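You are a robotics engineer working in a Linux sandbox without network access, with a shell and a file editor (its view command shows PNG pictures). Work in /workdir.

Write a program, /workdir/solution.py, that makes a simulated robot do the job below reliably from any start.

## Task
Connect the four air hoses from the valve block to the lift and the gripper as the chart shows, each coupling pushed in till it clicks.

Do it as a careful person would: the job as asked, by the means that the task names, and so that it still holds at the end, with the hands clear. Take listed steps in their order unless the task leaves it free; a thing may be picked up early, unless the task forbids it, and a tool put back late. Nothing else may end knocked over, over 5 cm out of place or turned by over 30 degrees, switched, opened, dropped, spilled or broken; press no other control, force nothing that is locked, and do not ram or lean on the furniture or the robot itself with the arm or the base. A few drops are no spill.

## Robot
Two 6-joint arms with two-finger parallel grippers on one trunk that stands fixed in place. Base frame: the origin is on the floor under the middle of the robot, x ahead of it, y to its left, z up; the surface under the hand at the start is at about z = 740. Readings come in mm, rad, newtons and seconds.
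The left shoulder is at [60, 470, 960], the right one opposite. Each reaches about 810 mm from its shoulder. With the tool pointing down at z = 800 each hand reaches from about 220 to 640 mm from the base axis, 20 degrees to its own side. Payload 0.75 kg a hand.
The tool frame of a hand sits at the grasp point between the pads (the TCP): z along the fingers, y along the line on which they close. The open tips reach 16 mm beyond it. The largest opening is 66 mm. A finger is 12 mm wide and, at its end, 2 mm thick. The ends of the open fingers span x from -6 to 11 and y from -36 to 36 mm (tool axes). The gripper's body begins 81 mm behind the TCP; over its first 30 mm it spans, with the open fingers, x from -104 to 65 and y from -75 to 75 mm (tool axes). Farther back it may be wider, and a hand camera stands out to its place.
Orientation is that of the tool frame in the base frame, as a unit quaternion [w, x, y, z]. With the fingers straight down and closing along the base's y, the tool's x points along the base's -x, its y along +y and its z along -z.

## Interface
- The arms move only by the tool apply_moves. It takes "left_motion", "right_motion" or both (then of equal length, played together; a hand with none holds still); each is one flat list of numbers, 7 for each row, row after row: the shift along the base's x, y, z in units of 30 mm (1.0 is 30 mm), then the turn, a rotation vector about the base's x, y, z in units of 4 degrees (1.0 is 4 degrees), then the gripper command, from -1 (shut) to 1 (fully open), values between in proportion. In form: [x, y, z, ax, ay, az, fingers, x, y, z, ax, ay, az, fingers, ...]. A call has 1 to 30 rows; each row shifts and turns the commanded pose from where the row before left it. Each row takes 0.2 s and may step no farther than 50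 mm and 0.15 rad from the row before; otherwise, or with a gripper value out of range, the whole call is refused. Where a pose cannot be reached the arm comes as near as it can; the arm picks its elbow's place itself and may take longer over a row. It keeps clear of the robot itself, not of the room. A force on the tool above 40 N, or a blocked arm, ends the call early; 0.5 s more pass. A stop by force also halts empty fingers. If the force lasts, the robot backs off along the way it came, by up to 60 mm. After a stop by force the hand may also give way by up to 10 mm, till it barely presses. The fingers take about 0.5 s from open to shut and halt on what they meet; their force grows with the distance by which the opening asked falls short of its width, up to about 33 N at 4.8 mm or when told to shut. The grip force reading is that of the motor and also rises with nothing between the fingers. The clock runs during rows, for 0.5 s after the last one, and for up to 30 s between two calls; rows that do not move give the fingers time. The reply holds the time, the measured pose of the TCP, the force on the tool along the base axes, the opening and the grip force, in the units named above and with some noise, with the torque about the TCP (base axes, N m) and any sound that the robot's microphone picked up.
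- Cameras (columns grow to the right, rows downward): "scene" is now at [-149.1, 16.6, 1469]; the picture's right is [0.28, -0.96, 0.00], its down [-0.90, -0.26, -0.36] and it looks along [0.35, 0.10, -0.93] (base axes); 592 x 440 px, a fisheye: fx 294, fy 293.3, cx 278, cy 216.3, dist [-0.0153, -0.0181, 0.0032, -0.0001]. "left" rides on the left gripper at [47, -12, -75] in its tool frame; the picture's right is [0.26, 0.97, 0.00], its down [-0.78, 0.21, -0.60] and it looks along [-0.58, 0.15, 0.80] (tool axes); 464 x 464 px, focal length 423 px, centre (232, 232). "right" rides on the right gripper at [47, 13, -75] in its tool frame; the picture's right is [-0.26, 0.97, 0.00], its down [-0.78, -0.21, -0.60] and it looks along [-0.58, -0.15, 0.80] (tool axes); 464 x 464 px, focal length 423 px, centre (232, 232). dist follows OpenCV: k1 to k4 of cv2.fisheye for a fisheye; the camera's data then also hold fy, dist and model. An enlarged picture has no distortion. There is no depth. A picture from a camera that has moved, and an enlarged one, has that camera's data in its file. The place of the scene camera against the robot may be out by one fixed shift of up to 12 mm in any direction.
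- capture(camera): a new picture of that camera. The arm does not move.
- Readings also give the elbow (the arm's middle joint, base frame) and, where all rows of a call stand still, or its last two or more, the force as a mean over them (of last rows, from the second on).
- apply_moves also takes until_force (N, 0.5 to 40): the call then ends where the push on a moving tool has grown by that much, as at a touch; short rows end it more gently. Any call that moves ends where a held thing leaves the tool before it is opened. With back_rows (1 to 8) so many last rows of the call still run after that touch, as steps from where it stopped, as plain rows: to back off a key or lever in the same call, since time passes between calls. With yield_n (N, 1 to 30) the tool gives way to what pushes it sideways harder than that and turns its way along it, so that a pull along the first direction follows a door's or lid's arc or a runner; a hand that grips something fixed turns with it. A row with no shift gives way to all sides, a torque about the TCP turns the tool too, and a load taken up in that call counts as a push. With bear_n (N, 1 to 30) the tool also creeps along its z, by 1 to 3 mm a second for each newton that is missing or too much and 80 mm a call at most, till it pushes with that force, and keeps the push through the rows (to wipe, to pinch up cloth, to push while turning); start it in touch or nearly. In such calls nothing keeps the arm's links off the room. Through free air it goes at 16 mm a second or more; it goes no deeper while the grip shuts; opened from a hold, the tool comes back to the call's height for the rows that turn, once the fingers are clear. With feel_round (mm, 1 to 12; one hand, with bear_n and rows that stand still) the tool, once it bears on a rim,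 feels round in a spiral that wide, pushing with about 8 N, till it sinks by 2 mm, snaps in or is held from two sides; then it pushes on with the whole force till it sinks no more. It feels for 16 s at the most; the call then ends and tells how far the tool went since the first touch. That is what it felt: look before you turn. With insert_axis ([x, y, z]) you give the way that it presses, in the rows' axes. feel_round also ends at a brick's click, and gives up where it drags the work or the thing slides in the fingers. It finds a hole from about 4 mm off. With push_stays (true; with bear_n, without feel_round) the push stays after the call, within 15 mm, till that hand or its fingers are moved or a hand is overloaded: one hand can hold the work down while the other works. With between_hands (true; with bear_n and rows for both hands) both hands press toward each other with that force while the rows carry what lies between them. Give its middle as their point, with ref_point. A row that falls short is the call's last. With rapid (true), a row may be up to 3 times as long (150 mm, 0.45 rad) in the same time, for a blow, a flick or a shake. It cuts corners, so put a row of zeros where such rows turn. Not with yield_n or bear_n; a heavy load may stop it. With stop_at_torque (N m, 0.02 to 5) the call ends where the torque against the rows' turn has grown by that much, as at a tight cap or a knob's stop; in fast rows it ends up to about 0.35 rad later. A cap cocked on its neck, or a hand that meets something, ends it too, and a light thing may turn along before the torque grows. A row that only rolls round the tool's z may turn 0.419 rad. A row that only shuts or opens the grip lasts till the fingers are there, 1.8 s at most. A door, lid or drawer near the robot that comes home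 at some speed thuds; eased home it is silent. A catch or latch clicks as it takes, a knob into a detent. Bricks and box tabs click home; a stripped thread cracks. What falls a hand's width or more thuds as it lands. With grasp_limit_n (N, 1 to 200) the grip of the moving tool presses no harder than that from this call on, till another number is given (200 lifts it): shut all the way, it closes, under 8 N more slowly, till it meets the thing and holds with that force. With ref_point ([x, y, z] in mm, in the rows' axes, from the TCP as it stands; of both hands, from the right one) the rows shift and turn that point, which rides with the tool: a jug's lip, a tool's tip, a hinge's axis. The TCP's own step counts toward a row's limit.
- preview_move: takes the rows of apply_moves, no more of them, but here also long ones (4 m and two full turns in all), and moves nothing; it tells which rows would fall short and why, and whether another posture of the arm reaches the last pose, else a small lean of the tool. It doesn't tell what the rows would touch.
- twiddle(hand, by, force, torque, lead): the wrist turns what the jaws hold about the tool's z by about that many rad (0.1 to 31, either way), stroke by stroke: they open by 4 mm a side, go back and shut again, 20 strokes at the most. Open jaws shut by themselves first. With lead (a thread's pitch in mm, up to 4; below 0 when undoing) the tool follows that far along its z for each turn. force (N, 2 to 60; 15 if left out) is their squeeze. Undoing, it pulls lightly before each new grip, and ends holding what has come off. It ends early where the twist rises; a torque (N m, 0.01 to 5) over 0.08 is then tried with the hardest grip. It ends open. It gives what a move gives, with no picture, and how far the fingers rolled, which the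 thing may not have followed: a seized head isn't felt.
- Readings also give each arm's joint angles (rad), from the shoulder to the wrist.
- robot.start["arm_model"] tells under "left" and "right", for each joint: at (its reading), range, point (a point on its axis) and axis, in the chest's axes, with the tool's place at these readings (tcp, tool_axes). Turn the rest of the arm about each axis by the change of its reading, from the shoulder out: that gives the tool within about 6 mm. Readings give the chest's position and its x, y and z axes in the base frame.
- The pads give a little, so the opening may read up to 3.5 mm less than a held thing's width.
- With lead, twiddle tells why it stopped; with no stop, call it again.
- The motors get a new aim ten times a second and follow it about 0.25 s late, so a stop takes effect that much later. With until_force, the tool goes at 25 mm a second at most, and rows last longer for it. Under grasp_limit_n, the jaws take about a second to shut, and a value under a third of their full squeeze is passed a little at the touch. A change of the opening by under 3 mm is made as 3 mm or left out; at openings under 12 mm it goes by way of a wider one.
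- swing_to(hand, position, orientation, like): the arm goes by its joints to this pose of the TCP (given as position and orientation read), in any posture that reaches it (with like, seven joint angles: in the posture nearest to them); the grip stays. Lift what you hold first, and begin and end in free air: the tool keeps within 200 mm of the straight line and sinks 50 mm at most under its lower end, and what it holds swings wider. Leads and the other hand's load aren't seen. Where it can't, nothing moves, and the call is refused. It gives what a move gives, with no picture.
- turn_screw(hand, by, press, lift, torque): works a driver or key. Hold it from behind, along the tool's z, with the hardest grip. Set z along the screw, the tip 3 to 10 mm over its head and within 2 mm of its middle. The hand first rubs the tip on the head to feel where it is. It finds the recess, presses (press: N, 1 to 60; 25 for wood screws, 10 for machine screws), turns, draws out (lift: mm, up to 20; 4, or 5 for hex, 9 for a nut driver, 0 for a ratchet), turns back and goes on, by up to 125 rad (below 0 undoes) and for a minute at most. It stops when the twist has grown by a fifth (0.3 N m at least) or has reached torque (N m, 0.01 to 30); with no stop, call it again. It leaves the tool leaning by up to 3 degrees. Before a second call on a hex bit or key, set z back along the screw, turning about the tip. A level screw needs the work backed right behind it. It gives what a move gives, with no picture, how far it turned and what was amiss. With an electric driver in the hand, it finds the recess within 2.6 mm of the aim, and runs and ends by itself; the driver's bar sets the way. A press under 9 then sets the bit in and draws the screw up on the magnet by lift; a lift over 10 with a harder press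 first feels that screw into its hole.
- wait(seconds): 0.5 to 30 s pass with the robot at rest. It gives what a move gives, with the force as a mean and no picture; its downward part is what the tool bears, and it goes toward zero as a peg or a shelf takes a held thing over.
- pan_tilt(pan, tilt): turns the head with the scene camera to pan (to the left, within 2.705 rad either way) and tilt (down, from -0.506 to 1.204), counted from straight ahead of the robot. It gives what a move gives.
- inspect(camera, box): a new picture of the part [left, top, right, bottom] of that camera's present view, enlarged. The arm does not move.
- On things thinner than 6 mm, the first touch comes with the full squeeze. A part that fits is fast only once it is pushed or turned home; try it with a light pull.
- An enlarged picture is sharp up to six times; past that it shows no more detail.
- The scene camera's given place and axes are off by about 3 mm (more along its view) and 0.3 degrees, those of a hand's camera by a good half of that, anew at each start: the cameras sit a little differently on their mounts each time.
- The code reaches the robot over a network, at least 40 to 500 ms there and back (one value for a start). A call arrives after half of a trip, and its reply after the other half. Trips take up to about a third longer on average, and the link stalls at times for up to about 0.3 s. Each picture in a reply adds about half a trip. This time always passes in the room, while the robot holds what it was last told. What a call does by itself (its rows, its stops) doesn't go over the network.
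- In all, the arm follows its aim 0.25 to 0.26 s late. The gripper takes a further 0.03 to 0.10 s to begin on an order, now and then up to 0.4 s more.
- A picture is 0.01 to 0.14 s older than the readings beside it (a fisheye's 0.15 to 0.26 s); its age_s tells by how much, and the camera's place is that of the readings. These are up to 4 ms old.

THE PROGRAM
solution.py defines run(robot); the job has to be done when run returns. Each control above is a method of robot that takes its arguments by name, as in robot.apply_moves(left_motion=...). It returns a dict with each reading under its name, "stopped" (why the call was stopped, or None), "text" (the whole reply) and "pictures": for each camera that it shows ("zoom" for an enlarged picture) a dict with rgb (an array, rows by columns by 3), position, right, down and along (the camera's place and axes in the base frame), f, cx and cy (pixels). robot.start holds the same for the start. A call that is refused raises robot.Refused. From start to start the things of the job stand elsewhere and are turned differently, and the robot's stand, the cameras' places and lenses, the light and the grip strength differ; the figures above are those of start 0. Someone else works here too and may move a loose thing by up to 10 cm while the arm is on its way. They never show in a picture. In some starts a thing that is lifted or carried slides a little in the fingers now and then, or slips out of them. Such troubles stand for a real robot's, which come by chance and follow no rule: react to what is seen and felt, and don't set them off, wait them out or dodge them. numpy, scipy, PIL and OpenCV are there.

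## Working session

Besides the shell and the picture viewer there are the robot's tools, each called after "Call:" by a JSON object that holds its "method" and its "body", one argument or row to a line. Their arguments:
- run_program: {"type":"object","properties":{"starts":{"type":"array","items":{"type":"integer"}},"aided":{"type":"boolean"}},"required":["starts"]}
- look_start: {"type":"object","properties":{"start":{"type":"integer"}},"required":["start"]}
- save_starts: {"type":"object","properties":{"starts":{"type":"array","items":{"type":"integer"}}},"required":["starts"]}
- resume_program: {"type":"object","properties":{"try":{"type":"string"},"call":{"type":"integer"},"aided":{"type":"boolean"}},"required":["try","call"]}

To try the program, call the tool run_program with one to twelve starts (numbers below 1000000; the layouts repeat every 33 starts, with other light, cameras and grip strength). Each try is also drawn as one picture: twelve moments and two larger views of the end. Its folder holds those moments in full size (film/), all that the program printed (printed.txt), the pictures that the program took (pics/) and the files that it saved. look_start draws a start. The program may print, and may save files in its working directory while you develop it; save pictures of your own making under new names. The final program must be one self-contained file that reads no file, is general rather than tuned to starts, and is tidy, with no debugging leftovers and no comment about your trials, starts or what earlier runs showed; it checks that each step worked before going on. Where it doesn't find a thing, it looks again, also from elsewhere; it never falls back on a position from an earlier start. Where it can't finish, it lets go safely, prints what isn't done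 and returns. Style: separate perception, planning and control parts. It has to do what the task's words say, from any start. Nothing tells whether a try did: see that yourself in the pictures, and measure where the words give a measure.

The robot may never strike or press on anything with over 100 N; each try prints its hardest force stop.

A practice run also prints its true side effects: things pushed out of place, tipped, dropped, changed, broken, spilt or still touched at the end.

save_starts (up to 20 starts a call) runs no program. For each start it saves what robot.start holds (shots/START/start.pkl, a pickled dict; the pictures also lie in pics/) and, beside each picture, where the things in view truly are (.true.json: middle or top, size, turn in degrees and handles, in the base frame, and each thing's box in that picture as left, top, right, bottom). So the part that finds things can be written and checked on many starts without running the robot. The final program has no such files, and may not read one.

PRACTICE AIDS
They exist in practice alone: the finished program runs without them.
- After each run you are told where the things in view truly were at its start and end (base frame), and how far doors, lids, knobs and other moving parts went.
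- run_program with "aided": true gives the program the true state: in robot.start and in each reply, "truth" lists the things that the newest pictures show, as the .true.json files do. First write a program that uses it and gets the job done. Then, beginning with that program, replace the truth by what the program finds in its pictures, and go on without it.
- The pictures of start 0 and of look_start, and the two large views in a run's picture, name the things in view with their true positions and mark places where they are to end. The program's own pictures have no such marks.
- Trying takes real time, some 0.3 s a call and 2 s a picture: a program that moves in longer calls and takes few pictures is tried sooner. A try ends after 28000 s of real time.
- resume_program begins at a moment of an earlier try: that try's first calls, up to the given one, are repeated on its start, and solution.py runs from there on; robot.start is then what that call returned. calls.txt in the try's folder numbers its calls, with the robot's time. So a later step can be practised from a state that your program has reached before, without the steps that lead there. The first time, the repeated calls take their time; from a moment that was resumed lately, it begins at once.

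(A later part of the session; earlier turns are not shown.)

```bash
cd /workdir; cat src/c_view.py
```

```text
# ======================================================================================
# Perception: pictures, labels, blocks and calibration
# ======================================================================================

def sample(image, pixels):
    return ndimage.map_coordinates(image, [pixels[..., 1], pixels[..., 0]], order=1, mode="nearest")


class View:
    """A picture with its camera. `position` and `axes` get corrected by the calibration."""

    def __init__(self, camera, picture, joints=None):
        self.camera, self.joints, self.rgb = camera, joints, picture["rgb"]
        self.read_position = np.array(picture["position"], float)
        self.read_axes = orthonormal(np.array([picture["right"], picture["down"], picture["along"]], float).T)
        self.position, self.axes = self.read_position, self.read_axes
        self.focal = np.array([picture["f"], picture.get("fy", picture["f"])], float)
        self.centre = np.array([picture["cx"], picture["cy"]], float) - 0.5
        self.fisheye = picture["dist"] if picture.get("model") == "fisheye" else None
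        self.size = np.array(self.rgb.shape[1::-1])
        self.cache = {}

    def depth(self, points):
        return (np.asarray(points, float) - self.position) @ self.axes[:, 2]

    def scale(self, point):
        """Pixels for one millimetre at this point."""
        return self.focal[0] / np.maximum(self.depth(point), 20.0)

    def project(self, points):
        v = (np.asarray(points, float) - self.position) @ self.axes
        if self.fisheye is None:
            return self.centre + self.focal * v[..., :2] / np.maximum(v[..., 2:], 1.0)
        angle = np.arctan2(norm(v[..., :2]), v[..., 2])
        bent = angle * (1 + sum(k * angle ** (2 * i + 2) for i, k in enumerate(self.fisheye)))
        return self.centre + self.focal * unit(v[..., :2]) * bent[..., None]

    def inside(self, pixels, margin=0):
        return np.all((pixels >= margin) & (pixels <= self.size - 1 - margin), axis=-1)

    def rays(self, pixels):
        flat = (np.asarray(pixels, float) - self.centre) / self.focal
        return unit(flat @ self.axes[:, :2].T + self.axes[:, 2])

    def on_level(self, pixels, z):
        rays = self.rays(pixels)
        return self.position + rays * ((z - self.position[2]) / np.minimum(rays[..., 2], -0.02))[..., None]

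    def whiteness(self):
        if "white" not in self.cache:
            self.cache["white"] = cv2.GaussianBlur(self.rgb.astype(np.float32), (0, 0), 0.7).min(axis=2)
        return self.cache["white"]

    def flattened(self, quad, width, height):
        """The part of the picture in a quadrilateral, as an upright rectangle."""
        target = np.float32([[0, 0], [width, 0], [width, height], [0, height]]) - 0.5
        warp = cv2.getPerspectiveTransform(np.float32(quad), target)
        return cv2.warpPerspective(self.rgb, warp, (width, height), borderMode=cv2.BORDER_REPLICATE)


def sharpen_quad(image, quad):
    """Moves the sides of a bright quadrilateral onto its edges; None if they aren't straight."""
    steps = np.arange(-2.5, 2.6, 0.25)
    for _ in range(2):
        lines = []
        for a, b in zip(quad, np.roll(quad, -1, axis=0)):
            normal = unit([b[1] - a[1], a[0] - b[0]])
            normal *= np.sign(normal @ (a - quad.mean(axis=0)))
            points = a + np.linspace(0.15, 0.85, 15)[:, None] * (b - a)
            drop = -np.gradient(sample(image, points[:, None] + steps[:, None] * normal), axis=1)
            weight = np.maximum(drop - 0.5 * drop.max(axis=1, keepdims=True), 0) + 1e-9
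            points = points + ((weight @ steps) / weight.sum(axis=1))[:, None] * normal
            dx, dy, x, y = cv2.fitLine(np.float32(points), cv2.DIST_HUBER, 0.3, 0.01, 0.01).ravel()
            lines.append([dy, -dx, dx * y - dy * x])
        corners = np.cross(np.roll(lines, 1, axis=0), lines)
        if np.abs(corners[:, 2]).min() < 0.15:
            return None
        corners = corners[:, :2] / corners[:, 2:]
        if norm(corners - quad).max() > 5:
            return None
        quad = corners
    return quad


def bright_quads(view):
    """Corners, clockwise in the picture, of every bright four-sided patch."""
    image, quads = view.whiteness(), []
    for level in range(60, 250, 10):
        contours, tree = cv2.findContours(np.uint8(image > level), cv2.RETR_CCOMP, cv2.CHAIN_APPROX_SIMPLE)
        for contour, links in zip(contours, tree[0] if contours else []):
            area = cv2.contourArea(contour)
            if links[3] >= 0 or not 100 < area < 40000:
                continue
            hull = cv2.convexHull(contour)
            quad = cv2.approxPolyDP(hull, 0.12 * np.sqrt(area), True).reshape(-1, 2).astype(float)
            if len(quad) != 4 or area < 0.85 * cv2.contourArea(hull) or not view.inside(quad, 3).all():
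                continue
            if any(norm(quad.mean(axis=0) - known.mean(axis=0)) < 4 for known in quads):
                continue
            quad = sharpen_quad(image, quad)
            if quad is not None:
                quads.append(quad if cv2.contourArea(np.float32(quad), True) > 0 else quad[::-1])
    return np.array(quads).reshape(-1, 4, 2)


def find_blocks(view):
    """Recognises blocks by the size and spacing of their port labels, and by their colour."""
    flats = [view.on_level(quad, BENCH_Z + BLOCK_HEIGHT) for quad in bright_quads(view)]
    found = {}
    for kind, shape in BLOCK_SHAPES.items():
        size = np.repeat(shape["label"], 2) * 2
        middles = np.array([f.mean(axis=0) for f in flats
                            if np.abs(np.sort(norm(f - np.roll(f, 1, axis=0))) - size).max() < 4.5])
        span = shape["ports"][0] - shape["ports"][-1]
        for first, last in itertools.permutations(middles, 2):
            if first[1] < last[1] or abs(norm(first - last) / span - 1) > 0.07:
                continue
            block = Block(kind, (first + last) / 2, heading_of(first - last) - np.pi / 2)
            hits = sum(norm(middles - m).min() < 6 for m in block.labels()[:-1].mean(axis=1))
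            top = view.project(block.to_world([[x, 0, 0] for x in range(-6, 34, 2)]))
            red, green, _ = (np.median(sample(view.rgb[..., i], top)) for i in range(3))
            is_teal = green > 1.45 * red and green > red + 25
            if hits >= min(3, len(shape["ports"])) and is_teal == (kind == "lift"):
                found[kind] = block
    return found


def match_labels(view, blocks, slack):
    """Pairs bright patches with block labels when the picture may be off by `slack` rad."""
    quads = bright_quads(view)
    keys = [(kind, i) for kind, block in blocks.items() for i in range(len(block.labels()))]
    expected = view.project(np.concatenate([block.labels() for block in blocks.values()])) @ [1, 1j]
    seen = np.concatenate([np.roll(quads, k, axis=1) for k in range(4)]) @ [1, 1j]
    best_score, best = 0.0, []
    for model, quad in itertools.product(expected, seen):
        shift = abs(quad.mean() - model.mean()) / (slack * view.focal[0])
        if shift > 1:
            continue
        for tolerance in (9, 5):
            gain = np.vdot(model - model.mean(), quad - quad.mean()) / np.sum(np.abs(model - model.mean()) ** 2)
            misses = np.abs((gain * (expected - model.mean()) + quad.mean())[:, None] - seen).max(axis=2)
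            hits = np.flatnonzero(misses.min(axis=1) < tolerance)
            if abs(gain - 1) > 0.2 or not len(hits):
                break
            model, quad = expected[hits], seen[misses.argmin(axis=1)[hits]]
        else:
            score = len(hits) - 0.9 * shift
            if score > best_score:
                best_score, best = score, [(keys[i], np.c_[q.real, q.imag]) for i, q in zip(hits, quad)]
    return best


class Calibration:
    """Joint offsets, camera mounts and block poses, fitted together to all label corners seen."""

    SPREAD = {"scene": np.r_[[8.0] * 3, [0.3 * DEG] * 3],
              "left": np.r_[np.array([1, 0.7, 0.7, 3, 3, 3]) * DEG, [1.5] * 3, [0.17 * DEG] * 3]}
    SPREAD["right"] = SPREAD["left"]

    def __init__(self, kinematics):
        self.kinematics = kinematics
        self.errors = {camera: np.zeros(len(spread)) for camera, spread in self.SPREAD.items()}
        self.blocks, self.sightings, self.bench = {}, [], BENCH_Z

    def offsets(self, hand):
        return self.errors[hand][:6]

    def true_pose(self, hand, joints, position, axes):
        """Where something that rides on a hand truly is, given its pose as read."""
        read_tcp, read_axes = self.kinematics[hand].pose(joints)
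        true_tcp, true_axes = self.kinematics[hand].pose(joints + self.offsets(hand))
        change = true_axes @ read_axes.T
        return true_tcp + change @ (position - read_tcp), change @ axes

    def correct(self, view):
        position, axes = view.read_position, view.read_axes
        if view.camera != "scene":
            position, axes = self.true_pose(view.camera, view.joints, position, axes)
        mount = self.errors[view.camera][-6:]
        view.position, view.axes = position + axes @ mount[:3], axes @ turn(mount[3:])
        return view

    def misses(self, sighting, labels):
        view, matches = sighting
        self.correct(view)
        return np.array([view.project(labels[kind][i]) - quad for (kind, i), quad in matches])

    def add(self, view, slack, fewest=3):
        """Takes in one more picture; tells whether its labels agree with all the others."""
        matches = match_labels(self.correct(view), self.blocks, slack)
        if len(matches) < fewest:
            return False
        before = self.pack()
        self.sightings.append((view, matches))
        self.adjust()
        labels = {kind: block.labels() for kind, block in self.blocks.items()}
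        agrees = all(np.median(norm(self.misses(s, labels))) < 1.3 for s in self.sightings)
        if agrees and all(np.abs(self.errors[c] / spread).max() < 4.5 for c, spread in self.SPREAD.items()):
            return True
        self.sightings.pop()
        self.unpack(before)
        return False

    def pack(self):
        poses = [[*block.origin[:2], block.yaw * 100] for block in self.blocks.values()]
        return np.concatenate([self.errors[c] / spread for c, spread in self.SPREAD.items()]
                              + [[(self.bench - BENCH_Z) / 2]] + poses)

    def unpack(self, values):
        for camera, spread in self.SPREAD.items():
            self.errors[camera], values = values[:len(spread)] * spread, values[len(spread):]
        self.bench = BENCH_Z + 2 * values[0]
        for block, (x, y, yaw) in zip(self.blocks.values(), values[1:].reshape(-1, 3)):
            block.origin, block.yaw = np.array([x, y, self.bench + BLOCK_HEIGHT]), yaw / 100

    def adjust(self):
        start, poses = self.pack(), 3 * len(self.blocks)

        def residuals(values):
            self.unpack(values)
            labels = {kind: block.labels() for kind, block in self.blocks.items()}
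            r = np.concatenate([self.misses(s, labels).ravel() for s in self.sightings]) / 0.5
            return np.r_[r / (1 + r * r / 2) ** 0.25, values[:-poses], (values - start)[-poses:] / 100]

        self.unpack(least_squares(residuals, start, ftol=1e-4, max_nfev=25).x)
```

```bash
cd /workdir; cat src/d_hoses.py
```

```text
# ======================================================================================
# Perception: colours and couplings
# ======================================================================================

def chroma(view):
    """White-balanced colour of each pixel as a complex number (its angle is the hue), and brightness."""
    if "chroma" not in view.cache:
        rgb = cv2.GaussianBlur(view.rgb.astype(np.float32), (0, 0), 0.6)
        top = rgb.max(axis=2)
        grey = rgb[(np.ptp(rgb, axis=2) < 0.27 * top) & (top > 70) & (top < 250)]
        if len(grey) > 2000:
            cast = np.median(grey / grey.mean(axis=1, keepdims=True), axis=0)
            rgb = rgb / cast.astype(np.float32)
        red, green, blue = np.moveaxis(rgb, 2, 0)
        view.cache["chroma"] = red - (green + blue) / 2 + 0.866j * (green - blue), rgb.max(axis=2)
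    return view.cache["chroma"]


def strength(view, colour):
    """How much of a hose's colour each pixel has."""
    if colour not in view.cache:
        turned = chroma(view)[0] * np.exp(-1j * HUES[colour] * DEG)
        width = HUE_WIDTHS[colour] * DEG
        view.cache[colour] = np.float32(np.abs(turned) * np.clip(3 - 2 * np.abs(np.angle(turned)) / width, 0, 1))
    return view.cache[colour]


def colour_mask(view, colour):
    if ("mask", colour) not in view.cache:
        amount = strength(view, colour)
        peak = cv2.dilate(amount, np.ones((5, 5), np.uint8))
        view.cache["mask", colour] = np.uint8((amount > 0.27 * chroma(view)[1] + 4) & (amount > 0.45 * peak))
    return view.cache["mask", colour]


def outline(view, coupling, spacing=1.5):
    """Points on the hex body's outline (as blends of its vertices) and their outward normals."""
    pixels = view.project(coupling.vertices())
    ring = cv2.convexHull(np.float32(pixels), returnPoints=False).ravel()
    blends, normals = [], []
    for i, j in zip(ring, np.roll(ring, -1)):
        side = pixels[j] - pixels[i]
        count = min(int(norm(side) / max(spacing * view.scale(coupling.middle), 2)), 30)
        normal = unit([side[1], -side[0]])
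        for t in (np.arange(count) + 0.5) / max(count, 1):
            blends.append(np.eye(12)[i] * (1 - t) + np.eye(12)[j] * t)
            normals.append(normal * np.sign(normal @ (pixels[i] - pixels.mean(axis=0))))
    return np.reshape(blends, (-1, 12)), np.reshape(normals, (-1, 2))


def find_outline(view, colour, coupling, reach):
    """Where the colour ends near each outline point: (blends, normals, pixels) of those found."""
    blends, normals = outline(view, coupling)
    pixels = view.project(blends @ coupling.vertices())
    span = max(reach * view.scale(coupling.middle), 1.5) + 2.5
    steps = np.arange(-span, span, 0.5)
    across = pixels[:, None] + steps[:, None] * normals[:, None]
    profile = sample(strength(view, colour), across)
    purity = np.minimum(profile / (sample(chroma(view)[1], across) + 10), 0.4)
    merit = (purity[:, :-8] - 1.5 * purity[:, 8:]) * (1 - 0.4 * np.abs(steps[4:-4]) / span)
    rows, best = np.arange(len(pixels)), merit.argmax(axis=1)
    drop = np.maximum(-np.gradient(profile, axis=1), 0) * (np.abs(np.arange(len(steps)) - best[:, None] - 4) <= 6)
    weight = np.maximum(drop - 0.3 * drop.max(axis=1, keepdims=True), 0) + 1e-9
    edges = pixels + (weight @ steps / weight.sum(axis=1))[:, None] * normals
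    good = (merit[rows, best] > 0.1) & view.inside(edges, 3)
    return blends[good], normals[good], edges[good]


def fit_coupling(views, colour, coupling, prior=None, reaches=(4, 2.5, 1.5, 0.8)):
    """Fits the hex body to its outline in the views; `prior` gives further residuals of a pose."""
    prior = prior or near_to(coupling, 10.0, 0.5)
    for reach in reaches:
        found = [(view, *find_outline(view, colour, coupling, reach)) for view in views]

        def misses(candidate):
            corners = candidate.vertices()
            return np.concatenate([np.sum((view.project(blends @ corners) - edges) * normals, axis=1)
                                   for view, blends, normals, edges in found])

        soft = np.concatenate([np.full(len(edges), max(0.25 * reach * view.scale(coupling.middle), 0.5))
                               for view, _, _, edges in found])
        for _ in range(5):
            weights = 0.8 / np.sqrt(1 + (misses(coupling) / soft) ** 2)
            trials = [coupling] + [coupling.nudged(step) for step in np.eye(6) * 1e-3]
            r = np.array([np.r_[misses(trial) * weights, prior(trial)] for trial in trials])
            slope = (r[1:] - r[0]) / 1e-3
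            damping = np.diag([0.01] * 3 + [10.0] * 3)
            coupling = coupling.nudged(-np.linalg.solve(slope @ slope.T + damping, slope @ r[0]))
    return coupling


def near_to(expected, shift, tilt):
    """A prior for `fit_coupling`: within about `shift` mm and `tilt` rad of this pose."""
    return lambda c: np.r_[(c.middle - expected.middle) / shift, (c.axis - expected.axis) / tilt]


def support(view, colour, coupling, reach=0.8):
    """The share of the coupling's outline that the picture bears out."""
    return len(find_outline(view, colour, coupling, reach)[0]) / max(len(outline(view, coupling)[0]), 1)


def coverage(view, colour, points):
    pixels = view.project(points)
    return sample(np.float32(colour_mask(view, colour)), pixels) * view.inside(pixels)


def thick_patches(view, colour, scale):
    """Middles of the patches of a colour that are about as big as a coupling, the likeliest first."""
    depth = cv2.distanceTransform(colour_mask(view, colour), cv2.DIST_L2, 5) / scale
    count, labels, stats, middles = cv2.connectedComponentsWithStats(np.uint8(depth > 3.6))
    areas = stats[:, cv2.CC_STAT_AREA] / scale ** 2
    fitting = [i for i in range(1, count) if 12 < areas[i] < 520 and depth[labels == i].max() < 11]
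    return [middles[i] for i in sorted(fitting, key=lambda i: abs(np.log(areas[i] / 150)))]


def thin_strands(view, colour, scale):
    """Pixels of each long, thin patch of a colour, the longest first."""
    mask = colour_mask(view, colour)
    depth = cv2.distanceTransform(mask, cv2.DIST_L2, 5) / scale
    count, labels, stats, _ = cv2.connectedComponentsWithStats(mask)
    fitting = [i for i in range(1, count) if stats[i, 2:4].max() > 25 * scale and np.mean(depth[labels == i]) < 2.2]
    return sorted((np.argwhere(labels == i)[:, ::-1] for i in fitting), key=len, reverse=True)


def best_axis(views, colour, middle):
    """The direction in which a hex body, with a hose behind it and none in front, best fills the masks."""
    height = np.linspace(-1, 1, 400)
    angle = np.arange(400) * np.pi * (3 - np.sqrt(5))
    axes = np.c_[np.sqrt(1 - height[:, None] ** 2) * np.c_[np.cos(angle), np.sin(angle)], height]
    probes = np.array([(s, w, 1) for s in (-12, -8, 8, 12) for w in (-4.5, 0, 4.5)]
                      + [(s, w, -1) for s in (-12, -6, 0, 6, 12) for w in (-9, 9)]
                      + [(s, 0, -0.5 * np.sign(s)) for s in (-30, -27, -24, 24, 27, 30)])
    score = 0
    for view in views:
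        sideways = unit(np.cross(axes, middle - view.position))
        points = middle + probes[:, :1] * axes[:, None] + probes[:, 1:2] * sideways[:, None]
        score = score + coverage(view, colour, points) @ probes[:, 2]
    return axes[np.argmax(score)]


def hose_behind(views, colour, coupling):
    """Above zero if the hose joins the coupling at its tail, below zero if at the supposed nipple."""
    def joins(sign):
        stubs = np.array([coupling.circle(sign * distance, 1.5, 4) for distance in (23, 25, 27, 30)])
        return np.mean([coverage(view, colour, stubs).max(axis=1) for view in views])
    return joins(-1) - joins(1)


def find_couplings(views, colour, near):
    """Every coupling of this colour that shows in at least two of the views."""
    patches = [(view, view.rays(pixel)) for view in views for pixel in thick_patches(view, colour, view.scale(near))[:5]]
    found = []
    for (first, a), (second, b) in itertools.combinations(patches, 2):
        if first is second or a @ b > np.cos(8 * DEG):
            continue
        s, t = np.linalg.lstsq(np.c_[a, -b], second.position - first.position, rcond=None)[0]
        ends = np.array([first.position + s * a, second.position + t * b])
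        middle = ends.mean(axis=0)
        if norm(ends[0] - ends[1]) > 9 or norm(middle - near) > 170 or any(norm(c.middle - middle) < 11 for c in found):
            continue
        guess = Coupling(middle, best_axis(views, colour, middle))
        fits = [fit_coupling(views, colour, guess.nudged(np.r_[0, 0, 0, guess.axis * roll])) for roll in (0, 30 * DEG)]
        coupling = max(fits, key=lambda c: sum(support(view, colour, c, 0.3) for view in views))
        if sorted(support(view, colour, coupling, 2.0) for view in views)[-2] > 0.55:
            sign = 1 if hose_behind(views, colour, coupling) >= 0 else -1
            found.append(Coupling(coupling.middle, sign * coupling.axis, coupling.corner))
    return found


def fit_held(view, colour, held, tool, shift, tilt):
    """The pose, in the tool's frame, of a coupling whose flats lie against the fingers."""
    expected = Coupling(held.middle * [1, 0, 1], held.axis * [1, 0, 1], np.cross(held.axis, [0, 1, 0]))
    loosely = near_to(expected, shift, tilt)

    def prior(coupling):
        c = coupling.seen_from(*tool)
        return np.r_[loosely(c), c.middle[1] / 0.5, c.axis[1] / 0.005, c.corner[1] / 0.01]

    return fit_coupling([view], colour, expected.moved(*tool), prior, (3 * shift + 2, 3, 1.5, 0.8, 0.5)).seen_from(*tool)


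def find_socket(view, expected):
    """The middle of a socket's mouth, from the place and size of its bright ring; or None."""
    image = np.log(view.whiteness() + 8)
    angles = np.linspace(0, 2 * np.pi, 32, endpoint=False)
    circle = np.c_[np.cos(angles), np.sin(angles), np.zeros(32)]
    ray = unit(expected - view.position)
    sideways = unit(np.cross(ray, UP))
    frame = np.array([sideways, np.cross(ray, sideways), ray])
    best = expected
    for across, count, along in ((5.0, 51, [0]), (0.4, 9, np.arange(-5, 5.1, 1)), (0.1, 5, np.arange(-1, 1.1, 0.25))):
        spread = np.linspace(-across, across, count)
        middles = best + np.array(list(itertools.product(spread, spread, along))) @ frame
        inner, ring, outer = (sample(image, view.project(middles[:, None] + radius * circle))
                              for radius in (RING_RADIUS - 0.7, RING_RADIUS, RING_RADIUS + 0.7))
        score = np.tanh(2 * (ring - inner)).mean(axis=1) + np.tanh(2 * (ring - outer)).mean(axis=1)
        best = middles[score.argmax()]
    return best if score.max() > 0.5 else None


# ======================================================================================
# Perception: the chart
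# ======================================================================================

def find_chart(view, bench):
    """The chart and the colours of its rows from the top down, found by its four bars; or None."""
    bars = []
    for colour in HUES:
        count, labels, stats, _ = cv2.connectedComponentsWithStats(colour_mask(view, colour))
        for i in 1 + np.argsort(-stats[1:, cv2.CC_STAT_AREA])[:6]:
            pixels = np.argwhere(labels == i)[:, ::-1].astype(float)
            if len(pixels) < 150:
                break
            spread, axes = np.linalg.eigh(np.cov(pixels.T))
            width, length = np.sqrt(12 * np.abs(spread))
            if 9 * width < length < 26 * width and len(pixels) > 0.88 * width * length:
                ends = pixels.mean(axis=0) + np.outer([-0.5, 0.5], length * axes[:, 1])
                bars.append((colour, sorted(ends, key=lambda end: -heading_of(view.rays(end)))))
                break
    if len(bars) < len(HUES):
        return None
    bars.sort(key=lambda bar: -view.rays(bar[1])[:, 2].sum())
    seen = np.array([ends for _, ends in bars])

    def misses(x):
        return (view.project(Chart([x[0], x[1], bench], x[2]).bar_ends()) - seen).ravel()

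    fit = least_squares(misses, [*view.on_level(seen[-1].mean(axis=0), bench + 20)[:2], 0], loss="soft_l1")
    chart = Chart([*fit.x[:2], bench], fit.x[2])
    if np.median(np.abs(fit.fun)) > 4 * view.scale(chart.foot):
        return None
    return chart, [colour for colour, _ in bars]


def last_word(view, corners, words):
    """The last of so many words in a field, as a normalised pattern; zeros if there is no writing."""
    size = np.int32(5 * norm(corners[[1, 3]] - corners[0]))
    grey = np.float32(view.flattened(view.project(corners), *size.tolist())).mean(axis=2)
    paper, darkest = np.percentile(grey, [70, 1])
    ink = np.clip((paper - grey) / max(paper - darkest, 25), 0, 1)
    labels, _ = ndimage.label(ink > 0.45)
    letters = [i + 1 for i, (rows, _) in enumerate(ndimage.find_objects(labels))
               if 0.22 * size[1] < rows.stop - rows.start < size[1]]
    rows, columns = (np.unique(index) for index in np.nonzero(np.isin(labels, letters)))
    if len(columns) < 5:
        return np.zeros(64 * 24)
    first = columns[np.diff(columns).argmax() + 1] if words > 1 else columns[0]
    word = cv2.resize(ink[rows[0]:rows[-1] + 1, first:columns[-1] + 1], (64, 24), interpolation=cv2.INTER_AREA)
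    word = cv2.GaussianBlur(word, (0, 0), 1.0).ravel()
    return unit(word - word.mean())


def read_chart(view, chart, colours, blocks, block_views):
    """For each colour its two ports, by comparing the chart's writing with the blocks' labels; or None."""
    wiring = {colour: [] for colour in colours}
    for column, kinds, words in ((Chart.NUMBER, ["valve"], 1), (Chart.GOAL, ["lift", "gripper"], 2)):
        ports = [(kind, i) for kind in kinds for i in range(len(blocks[kind].sockets()))]
        labels = np.array([last_word(block_views[kind], blocks[kind].labels()[i], 1) for kind, i in ports])
        likeness = np.array([last_word(view, field, words) for field in chart.fields(column)]) @ labels.T
        rows, chosen = linear_sum_assignment(-likeness)
        if np.sum((likeness[rows, chosen] > 0.7) & (likeness.argmax(axis=1) == chosen)) < len(rows) - 1:
            return None
        for colour, i in zip(colours, chosen):
            wiring[colour].append(ports[i])
    return wiring
```

```bash
cd /workdir; cat src/f_arm.py; cat dev/rec.py dev/load.py dev/common.py; cat show.py
```

```text
# ======================================================================================
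# Control: one arm
# ======================================================================================

class Arm:
    """Moves one arm through true (calibrated) postures and keeps track of its command."""

    DEAD_BAND = np.array([0.010, 0.028, 0.011, 0.002, 0.003, 0.009])    # of each joint's friction, rad
    STIFFNESS = np.array([58.0, 280.0, 240.0, 57.0, 57.0, 57.0]) * 1000  # N mm for one rad

    def __init__(self, robot, hand, calibration):
        self.robot, self.hand, self.calibration = robot, hand, calibration
        self.kinematics = calibration.kinematics[hand]
        self.reply = robot.start
        self.opening = self.read("finger_gap")
        self.anchor()

    def anchor(self):
        """Notes that the robot's command now equals the measured pose."""
        self.command, self.command_joints, self.trim = self.read_pose(), self.read_joints(), np.zeros(6)

    def take_over(self):
        """Sets the robot's command to a known pose: the present one."""
        self.anchor()
        self.reply = self.robot.swing_to(hand=self.hand, position=self.read("position").tolist(),
                                         orientation=unit(self.read("orientation")).tolist(),
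                                         like=self.read("joint angles").tolist())

    def read(self, name):
        return np.array(self.reply[f"{self.hand}_{name}"], float)

    def read_pose(self):
        return self.read("position"), Rotation.from_quat(np.roll(self.read("orientation"), -1)).as_matrix()

    def read_joints(self):
        """The joint readings, refined with the more finely read pose of the tool."""
        q = self.read("joint angles")[JOINTS]
        return q + self.kinematics.step(q, *self.read_pose(), damping=150.0)

    def pose(self):
        return self.calibration.true_pose(self.hand, self.read_joints(), *self.read_pose())

    def posture(self):
        return self.read_joints() + self.calibration.offsets(self.hand)

    def command_for(self, q):
        """The joint command under which the arm comes to rest in the true posture q."""
        return q - self.calibration.offsets(self.hand) - np.array([0, 0.016, 0.005, 0, 0, 0]) + self.trim

    def send(self, joints, **options):
        """Plays one row for each of these joint commands; tells whether all of them ran."""
        grip = float(np.clip(self.opening / 33 - 1, -1, 1))
        for first in range(0, len(joints), 30):
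            rows = []
            for q in joints[first:first + 30]:
                position, axes = self.kinematics.pose(q)
                rows += [*((position - self.command[0]) / 30), *(turn_vector(axes @ self.command[1].T) / (4 * DEG)), grip]
                self.command, self.command_joints = (position, axes), q
            self.reply = self.robot.apply_moves(**{f"{self.hand}_motion": [float(v) for v in rows]}, **options)
            if self.reply["stopped"] or "out of reach" in self.reply["text"]:
                self.anchor()
                return False
        return True

    def follow(self, path, step=40.0, rest=0, **options):
        """Goes through the postures at `step` mm a row, easing in and out."""
        knots = [self.command_joints] + [self.command_for(q) for q in path]
        dense = [knots[0]]
        for a, b in zip(knots, knots[1:]):
            dense += list(np.linspace(a, b, int(np.abs(b - a).max() / 0.04) + 2)[1:])
        poses = [self.kinematics.pose(q) for q in dense]
        rate = min(0.135, step / 200)
        rows = np.cumsum([0] + [max(norm(p1 - p0) / step, norm(turn_vector(r1 @ r0.T)) / rate,
                                    np.abs(q1 - q0).max() / (1.6 * rate), 1e-6)
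                                for (p0, r0), (p1, r1), q0, q1 in zip(poses, poses[1:], dense, dense[1:])])
        count = int(np.ceil(rows[-1] + (2 if rows[-1] > 2 else 0)))
        speeds = np.minimum(np.minimum(np.arange(1, count + 1), np.arange(count, 0, -1)), 3)
        marks = np.cumsum(speeds) / speeds.sum() * rows[-1]
        joints = list(np.array([np.interp(marks, rows, column) for column in np.transpose(dense)]).T)
        return self.send(joints + joints[-1:] * rest, **options)

    def settle(self, q, tolerance=0.6, tries=5):
        """Brings the TCP to its place in posture q, with each joint's slack taken up for a descent."""
        target, axes = self.kinematics.pose(q)
        way = np.where(self.kinematics.step(q, target - UP, axes) < 0, -1, 1)
        self.trim = way * self.DEAD_BAND / 2
        for _ in range(tries):
            command = self.command_for(q)
            back = way * (self.DEAD_BAND + 0.002)
            self.send([command - back * share for share in (1, 1, 0.6, 0.3, 0.12, 0.04, 0, 0)])
            miss = self.pose()[0] - target
            if norm(miss) < tolerance:
                return True
            self.trim += 0.8 * self.kinematics.step(self.posture(), target, axes)
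        return False

    def set_opening(self, opening, rows=2, **options):
        self.opening = opening
        return self.send([self.command_joints] * rows, **options)
"""Development only: records the calls of a try."""
import pickle, numpy as np
np.set_printoptions(precision=2, suppress=True, linewidth=200)
class Rec:
    def __init__(s,robot,verbose=False):
        s.r=robot; s.start=robot.start; s.Refused=robot.Refused; s.log=[]; s.last=robot.start; s.tag=''; s.verbose=verbose; s.n=0; s.npic=0
    def __getattr__(s,name):
        def call(**kw):
            r=getattr(s.r,name)(**kw); s.n+=1
            if name in('capture','inspect'):
                c=kw['camera']; s.npic+=1
                s.log.append(dict(kind='pic',n=s.n,c=c,tag=s.tag,box=kw.get('box'),pic=r['pictures'][c if name=='capture' else 'zoom'],truth=r.get('truth'),r={k:v for k,v in s.last.items() if k not in('pictures','truth','text')}))
            else:
                if 'time_s' in r: s.last=r
                s.log.append(dict(kind=name,n=s.n,kw=kw,tag=s.tag,r={k:v for k,v in r.items() if k not in('pictures',)}))
                extra=[l for l in r['text'].split('\n') if not l.startswith(('time_s','left_','right_','chest','head','stops so far','left joints','right joints'))]
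                if extra: print('   !',s.n,r.get('time_s'),*extra)
            return r
        return call
    def save(s): pickle.dump(s.log,open('log.pkl','wb'))
import glob,pickle,sys
sys.path.insert(0,'/workdir')
from mont import mont
exec(''.join(open(f).read() for f in sorted(glob.glob('/workdir/src/*.py'))))
np.set_printoptions(precision=2, suppress=True, linewidth=200)
def load(run,st):
    d=f'/workdir/runs/{run:03d}_start{st}'
    log=pickle.load(open(d+'/log.pkl','rb')); S=pickle.load(open('/workdir/shots/0/start.pkl','rb'))
    kin={h:Kinematics(S['arm_model'][h],np.array([0,0,960.])) for h in HANDS}
    cal=Calibration(kin); ks,x=pickle.load(open(d+'/cal.pkl','rb'))[:2]; cal.blocks={k:Block(k,[0,0,0],0) for k in ks}; cal.unpack(x)
    V=[]
    for e in log:
        if e['kind']=='pic':
            v=cal.correct(View(e['c'],e['pic'],None if e['c']=='scene' else np.array(e['r'][e['c']+'_joint angles'])[JOINTS])); v.e=e; V.append(v)
    return cal,V,log
def bgr(v): return np.ascontiguousarray(v.rgb[...,::-1])
def draw(im,v,c,k=1,col=(255,0,255),o=(0,0)):
    f=lambda X:np.int32(((v.project(X)+.5-o)*k-.5)*16)
    cv2.polylines(im,[cv2.convexHull(f(c.vertices()))],True,col,1,cv2.LINE_AA,4)
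    cv2.polylines(im,[cv2.convexHull(f(np.vstack([c.circle(HEX_HALF,NIPPLE_RADIUS,16),c.circle(HEX_HALF+NIPPLE_LENGTH,NIPPLE_RADIUS,16)])))],True,(255,255,0),1,cv2.LINE_AA,4)
def crop(v,c,size=300,mm=75,others=()):
    u=v.project(c.middle+3*c.axis); r=mm/2*v.scale(c.middle); o=u-r; k=size/2/r
    im=cv2.warpAffine(bgr(v),np.array([[k,0,(.5-o[0])*k-.5],[0,k,(.5-o[1])*k-.5]]),(size,size),flags=cv2.INTER_CUBIC); draw(im,v,c,k,o=o)
    for x in others: draw(im,v,x,k,(0,255,0),o)
    return im
def truec(t):
    h=(t['yaw']+90)*DEG; a=-turn_z(h)[:,0]
    return Coupling(np.array(t['centre'])-3.5*a,a)

import sys, pickle, time; sys.path.insert(0,'/workdir/dev')
from rec import Rec
def run(robot):
    robot=Rec(robot)
    b=B(robot)
    try: main(b)
    finally:
        robot.save(); pickle.dump((list(b.cal.blocks),b.cal.pack(),b.note),open('cal.pkl','wb'))
def truec(t):
    h=(t['yaw']+90)*DEG; a=-turn_z(h)[:,0]
    return Coupling(np.array(t['centre'])-3.5*a,a)
class B:
    def __init__(s,robot):
        s.robot=robot; s.note={}
        s.kin={h:Kinematics(robot.start['arm_model'][h],np.round(robot.start['chest position'])) for h in HANDS}
        s.cal=Calibration(s.kin); s.arms={h:Arm(robot,h,s.cal) for h in HANDS}
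    def pic(s,c,box=None):
        r=s.robot.capture(camera=c) if box is None else s.robot.inspect(camera=c,box=[float(v) for v in box])
        s.truth=r.get('truth')
        return s.cal.correct(View(c,r['pictures'][c if box is None else 'zoom'],None if c=='scene' else s.arms[c].read_joints()))
    def park(s,h):
        q=s.kin[h].solutions(np.array([300,520*SIDE[h],1020.]),tool_axes(-70*DEG*SIDE[h],10*DEG))[0]
        s.arms[h].follow([q],rest=1)
    def zoom(s,X,mm):
        c=s.wide.project(X); r=mm/2*s.wide.focal[0]/norm(X-s.wide.position)
        return s.pic('scene',[*(c-r),*(c+r)])
    def aim(s,h,X,hd,ln,d):
        sg=SIDE[h]; R=tool_axes(hd*DEG,ln*DEG); p=X-R@(np.array([47,-12*sg,-75])+d*np.array([-.577,.153*sg,.802]))
        q=sorted(s.kin[h].solutions(p,R),key=lambda q:abs(q[3]))
        if not q: print('no ik',hd,ln); return None
        s.arms[h].follow([q[0]],rest=2); return s.pic(h)
    def calibrate(s,hands=HANDS):
        cal=s.cal
        for h in HANDS: s.arms[h].take_over(); s.park(h)
        s.robot.pan_tilt(pan=0,tilt=.9); s.wide=s.pic('scene')
        v=s.zoom(np.array([420,0,780.]),700); cal.blocks=find_blocks(v)
        for k,b in cal.blocks.items(): print(cal.add(s.zoom(b.origin,260),.03,2),end=' ')
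        for h in hands:
            sg=SIDE[h]; near=cal.blocks['lift' if h=='left' else 'gripper'].origin; far=cal.blocks['valve'].origin
            for hd,ln,w,d in [(-35,-15,.5,310),(-75,5,.5,300),(5,5,.5,300),(-35,25,.3,280),(-80,35,.6,280)]:
                v=s.aim(h,near+(far-near)*w,hd*sg,ln,d)
                if v: print(cal.add(v,.2),end=' ')
            s.park(h)
        print()
    def line(s,h,p,R,step=20,**kw):
        a=s.arms[h]; q=a.posture(); p0,R0=a.kinematics.pose(q); w=turn_vector(R@R0.T); path=[]
        for t in np.linspace(0,1,int(max(norm(p-p0)/15,norm(w)/.05))+2)[1:]:
            q=a.kinematics.nearest(p0+t*(p-p0),turn(w*t)@R0,q); assert q is not None; path.append(q)
        return a.follow(path,step,**kw)
    def goto(s,h,p,R,step=40,**kw):
        a=s.arms[h]; q=sorted(s.kin[h].solutions(p,R),key=lambda q:abs(q-a.command_joints)[3:].sum())[0]
        return a.follow([q],step,**kw)
    def settle(s,h,p,R,**kw):
        a=s.arms[h]; return a.settle(a.kinematics.nearest(p,R,a.posture()),**kw)
    def state(s,h,point=np.zeros(3),ref=0,R=None):
        a=s.arms[h]; P,Q=a.pose(); F=a.read('mean force' if h+'_mean force' in a.reply else 'contact_force')
        print(' at',(P+Q@point-ref).round(1),'' if R is None else (turn_vector(Q@R.T)/DEG).round(1),'F',F.round(1),a.read('finger_gap'))
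        s.note.setdefault('K',[]).append((a.command_joints-a.read_joints(),a.kinematics.jacobian(a.read_joints()).T@np.r_[F/1000,a.read('ft_torque')]))
    def restore(s,d):
        ks,x,s.note=pickle.load(open(f'/workdir/runs/{d}/cal.pkl','rb')); s.cal.blocks={k:Block(k,[0,0,0],0) for k in ks}; s.cal.unpack(x); s.wide=s.pic('scene')
    def tr(s,colour,S):
        t=min([t for t in s.robot.last['truth'] if t['name']==colour+' coupling'],key=lambda t:norm(np.array(t['centre'])-S),default=None)
        if t: print(' T',*[int(v) for v in t['centre']],t['tilt'],end='')
    def grasp(b,h,col,c,R,G,V,prior,back):
        a=b.arms[h]; a.opening=34
        b.goto(h,c.middle-R@G+back*60,R,30); b.line(h,c.middle-R@G+back*22,R,10,rest=2); V.append(b.pic(h))
        c=fit_coupling(V,col,c,prior,(8,5,3,1.5,.8)); p=c.middle-R@G
        b.settle(h,p+back*8,R,tolerance=1.5); b.line(h,p,R,2,rest=2)
        a.set_opening(0); held=c.seen_from(*a.pose()); held=Coupling(held.middle*[1,0,1],held.axis*[1,0,1],np.array([0,0,1.]))
        v=b.pic(h); w=held.moved(*a.pose())
        k=fit_coupling([v],col,w,lambda k:np.r_[(k.middle-w.middle)/1.5,(k.axis-w.axis)/.04,(k.corner-w.corner)/.05]).seen_from(*a.pose()); print('held',held.middle,k.middle,k.axis,a.read('finger_gap')); return k
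    def pick(b,h,col,c):
        V=[b.aim(h,c.middle,hd,ln,d) for hd,ln,d in [(-60*SIDE[h],0,200),(0,-20,200)]]; V=[v for v in V if v]
        flat=lambda k:np.r_[k.axis[2]/.02,(k.middle[2]-746)/2]
        c=fit_coupling(V,col,c,flat,(10,8,6,4,2.5,1.5,.8))
        return b.grasp(h,col,c,tool_axes(heading_of(-c.axis),-33*DEG),np.array([1.5,0,12.5]),V,flat,UP)
    def above(b,h,held,S,hd,dz,step=25,go=None):
        R=tool_axes(hd*DEG,55*DEG); R=turn_between(R@held.axis,-UP)@R; (go or b.goto)(h,S+[0,0,dz]-R@held.tip,R,step,rest=1); return R
    def insert(b,h,col,held,S,hd):
        a=b.arms[h]; R=b.above(h,held,S,hd,50); b.above(h,held,S,hd,15,10,b.line)
        b.settle(h,S+[0,0,6]-R@held.tip,R,tolerance=1); b.pic(h); print(a.posture())
        b.line(h,S+[0,0,-6]-R@held.tip,R,1.2,rest=2); S0=S
        def push(f):
            nonlocal S
            P,Q=a.pose(); d=P+Q@held.tip-S
            if d[2]<-3 and S is S0: S=S+d*[1,1,0]
            q=a.kinematics.nearest(S+[0,0,d[2]]-R@held.tip,R,a.posture())
            cmd=a.command_for(q)-a.kinematics.jacobian(q,S)[2]*f/Arm.STIFFNESS
            a.send([(a.command_joints+cmd)/2]+[cmd]*3)
        for f in [3,5,8,11,13,15,17,19,21]:
            push(f)
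            if 'heard' in a.reply['text'] or a.reply['stopped']: break
        print(f,end=''); b.tr(col,S); b.state(h,held.tip,S0,R); b.zoom(b.cal.blocks['valve'].origin+[-60,0,100],600)
        push(0); a.set_opening(26); P,Q=a.pose()
        b.line(h,P-Q[:,2]*50,Q,12); b.line(h,P-Q[:,2]*120+[0,0,100],Q,30)
import sys,glob,pickle
from mont import *
d=sys.argv[1]; cols=int(sys.argv[2]); size=int(sys.argv[3]); sel=eval(sys.argv[4])
log=[e for e in pickle.load(open(glob.glob(f'runs/{d}*/log.pkl')[0],'rb')) if e['kind']=='pic']
sel=[i for i in sel if i<len(log)]
mont([cv2.resize(log[i]['pic']['rgb'][...,::-1],(size,size),interpolation=cv2.INTER_AREA if size<464 else cv2.INTER_CUBIC) for i in sel],cols,'tmp/a.png',1,[f"{i} {log[i]['c']} {log[i]['tag']}" for i in sel]); print(len(log))
```

```bash
cd /workdir; cat tmp/exp18.py
```

```text
def main(b):
    b.calibrate(); B=b.cal.blocks; v=B['valve'].sockets(); l=B['lift'].sockets(); g=B['gripper'].sockets()
    off=np.array([6,-2.5,-1]); mid=B['valve'].origin+[-60,0,60]
    for col,h,plan in [('blue','left',dict(left=(v[2],-65),right=(g[1],85))),('green','right',dict(right=(v[1],30),left=(l[0],-85))),('yellow','left',dict(right=(l[1],95),left=(v[0],-90))),('red','right',dict(left=(g[0],-95),right=(v[3],90)))]:
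        o='left' if h=='right' else 'right'; sg=SIDE[h]; a=b.arms[h]; b.robot.tag=col
        T=[t for t in b.robot.start['truth'] if t['name']==col+' coupling']; c=truec(max(T,key=lambda t:t['centre'][1]*sg)); c.middle+=off
        held={h:b.pick(h,col,c)}; P,Q=a.pose(); b.line(h,P+[0,0,150],Q,25)
        b.goto(h,np.array([330,250*sg,1200.]),tool_axes(-30*sg*DEG,30*DEG),25)
        b.above(h,held[h],np.array([330,50*sg,1270.]),-70*sg,0,15)
        r=b.robot.wait(seconds=25); t=min([t for t in r['truth'] if t['name']==col+' coupling'],key=lambda t:t['centre'][2]); print(t['centre'],t['tilt'])
        c=Coupling(t['centre']+off+[0,0,3.5],-UP); R=tool_axes(70*sg*DEG,55*DEG)
        V=[b.zoom(c.middle,130)]
        held[o]=b.grasp(o,col,c,R,np.array([4,0,9.]),V,lambda k:np.r_[k.axis[:2]/.05],-R[:,2])
        b.above(h,held[h],np.array([380,140*sg,1050.]),-75*sg,0)
        for k in (o,h): b.above(k,held[k],*plan[k],170)
        b.zoom(mid+[0,0,100],600)
        for k in plan: b.insert(k,col,held[k],*plan[k]); b.park(k)
        b.zoom(mid,520); b.aim(h,mid,-80*sg,35,400); b.park(h); print('call',b.robot.n)
```

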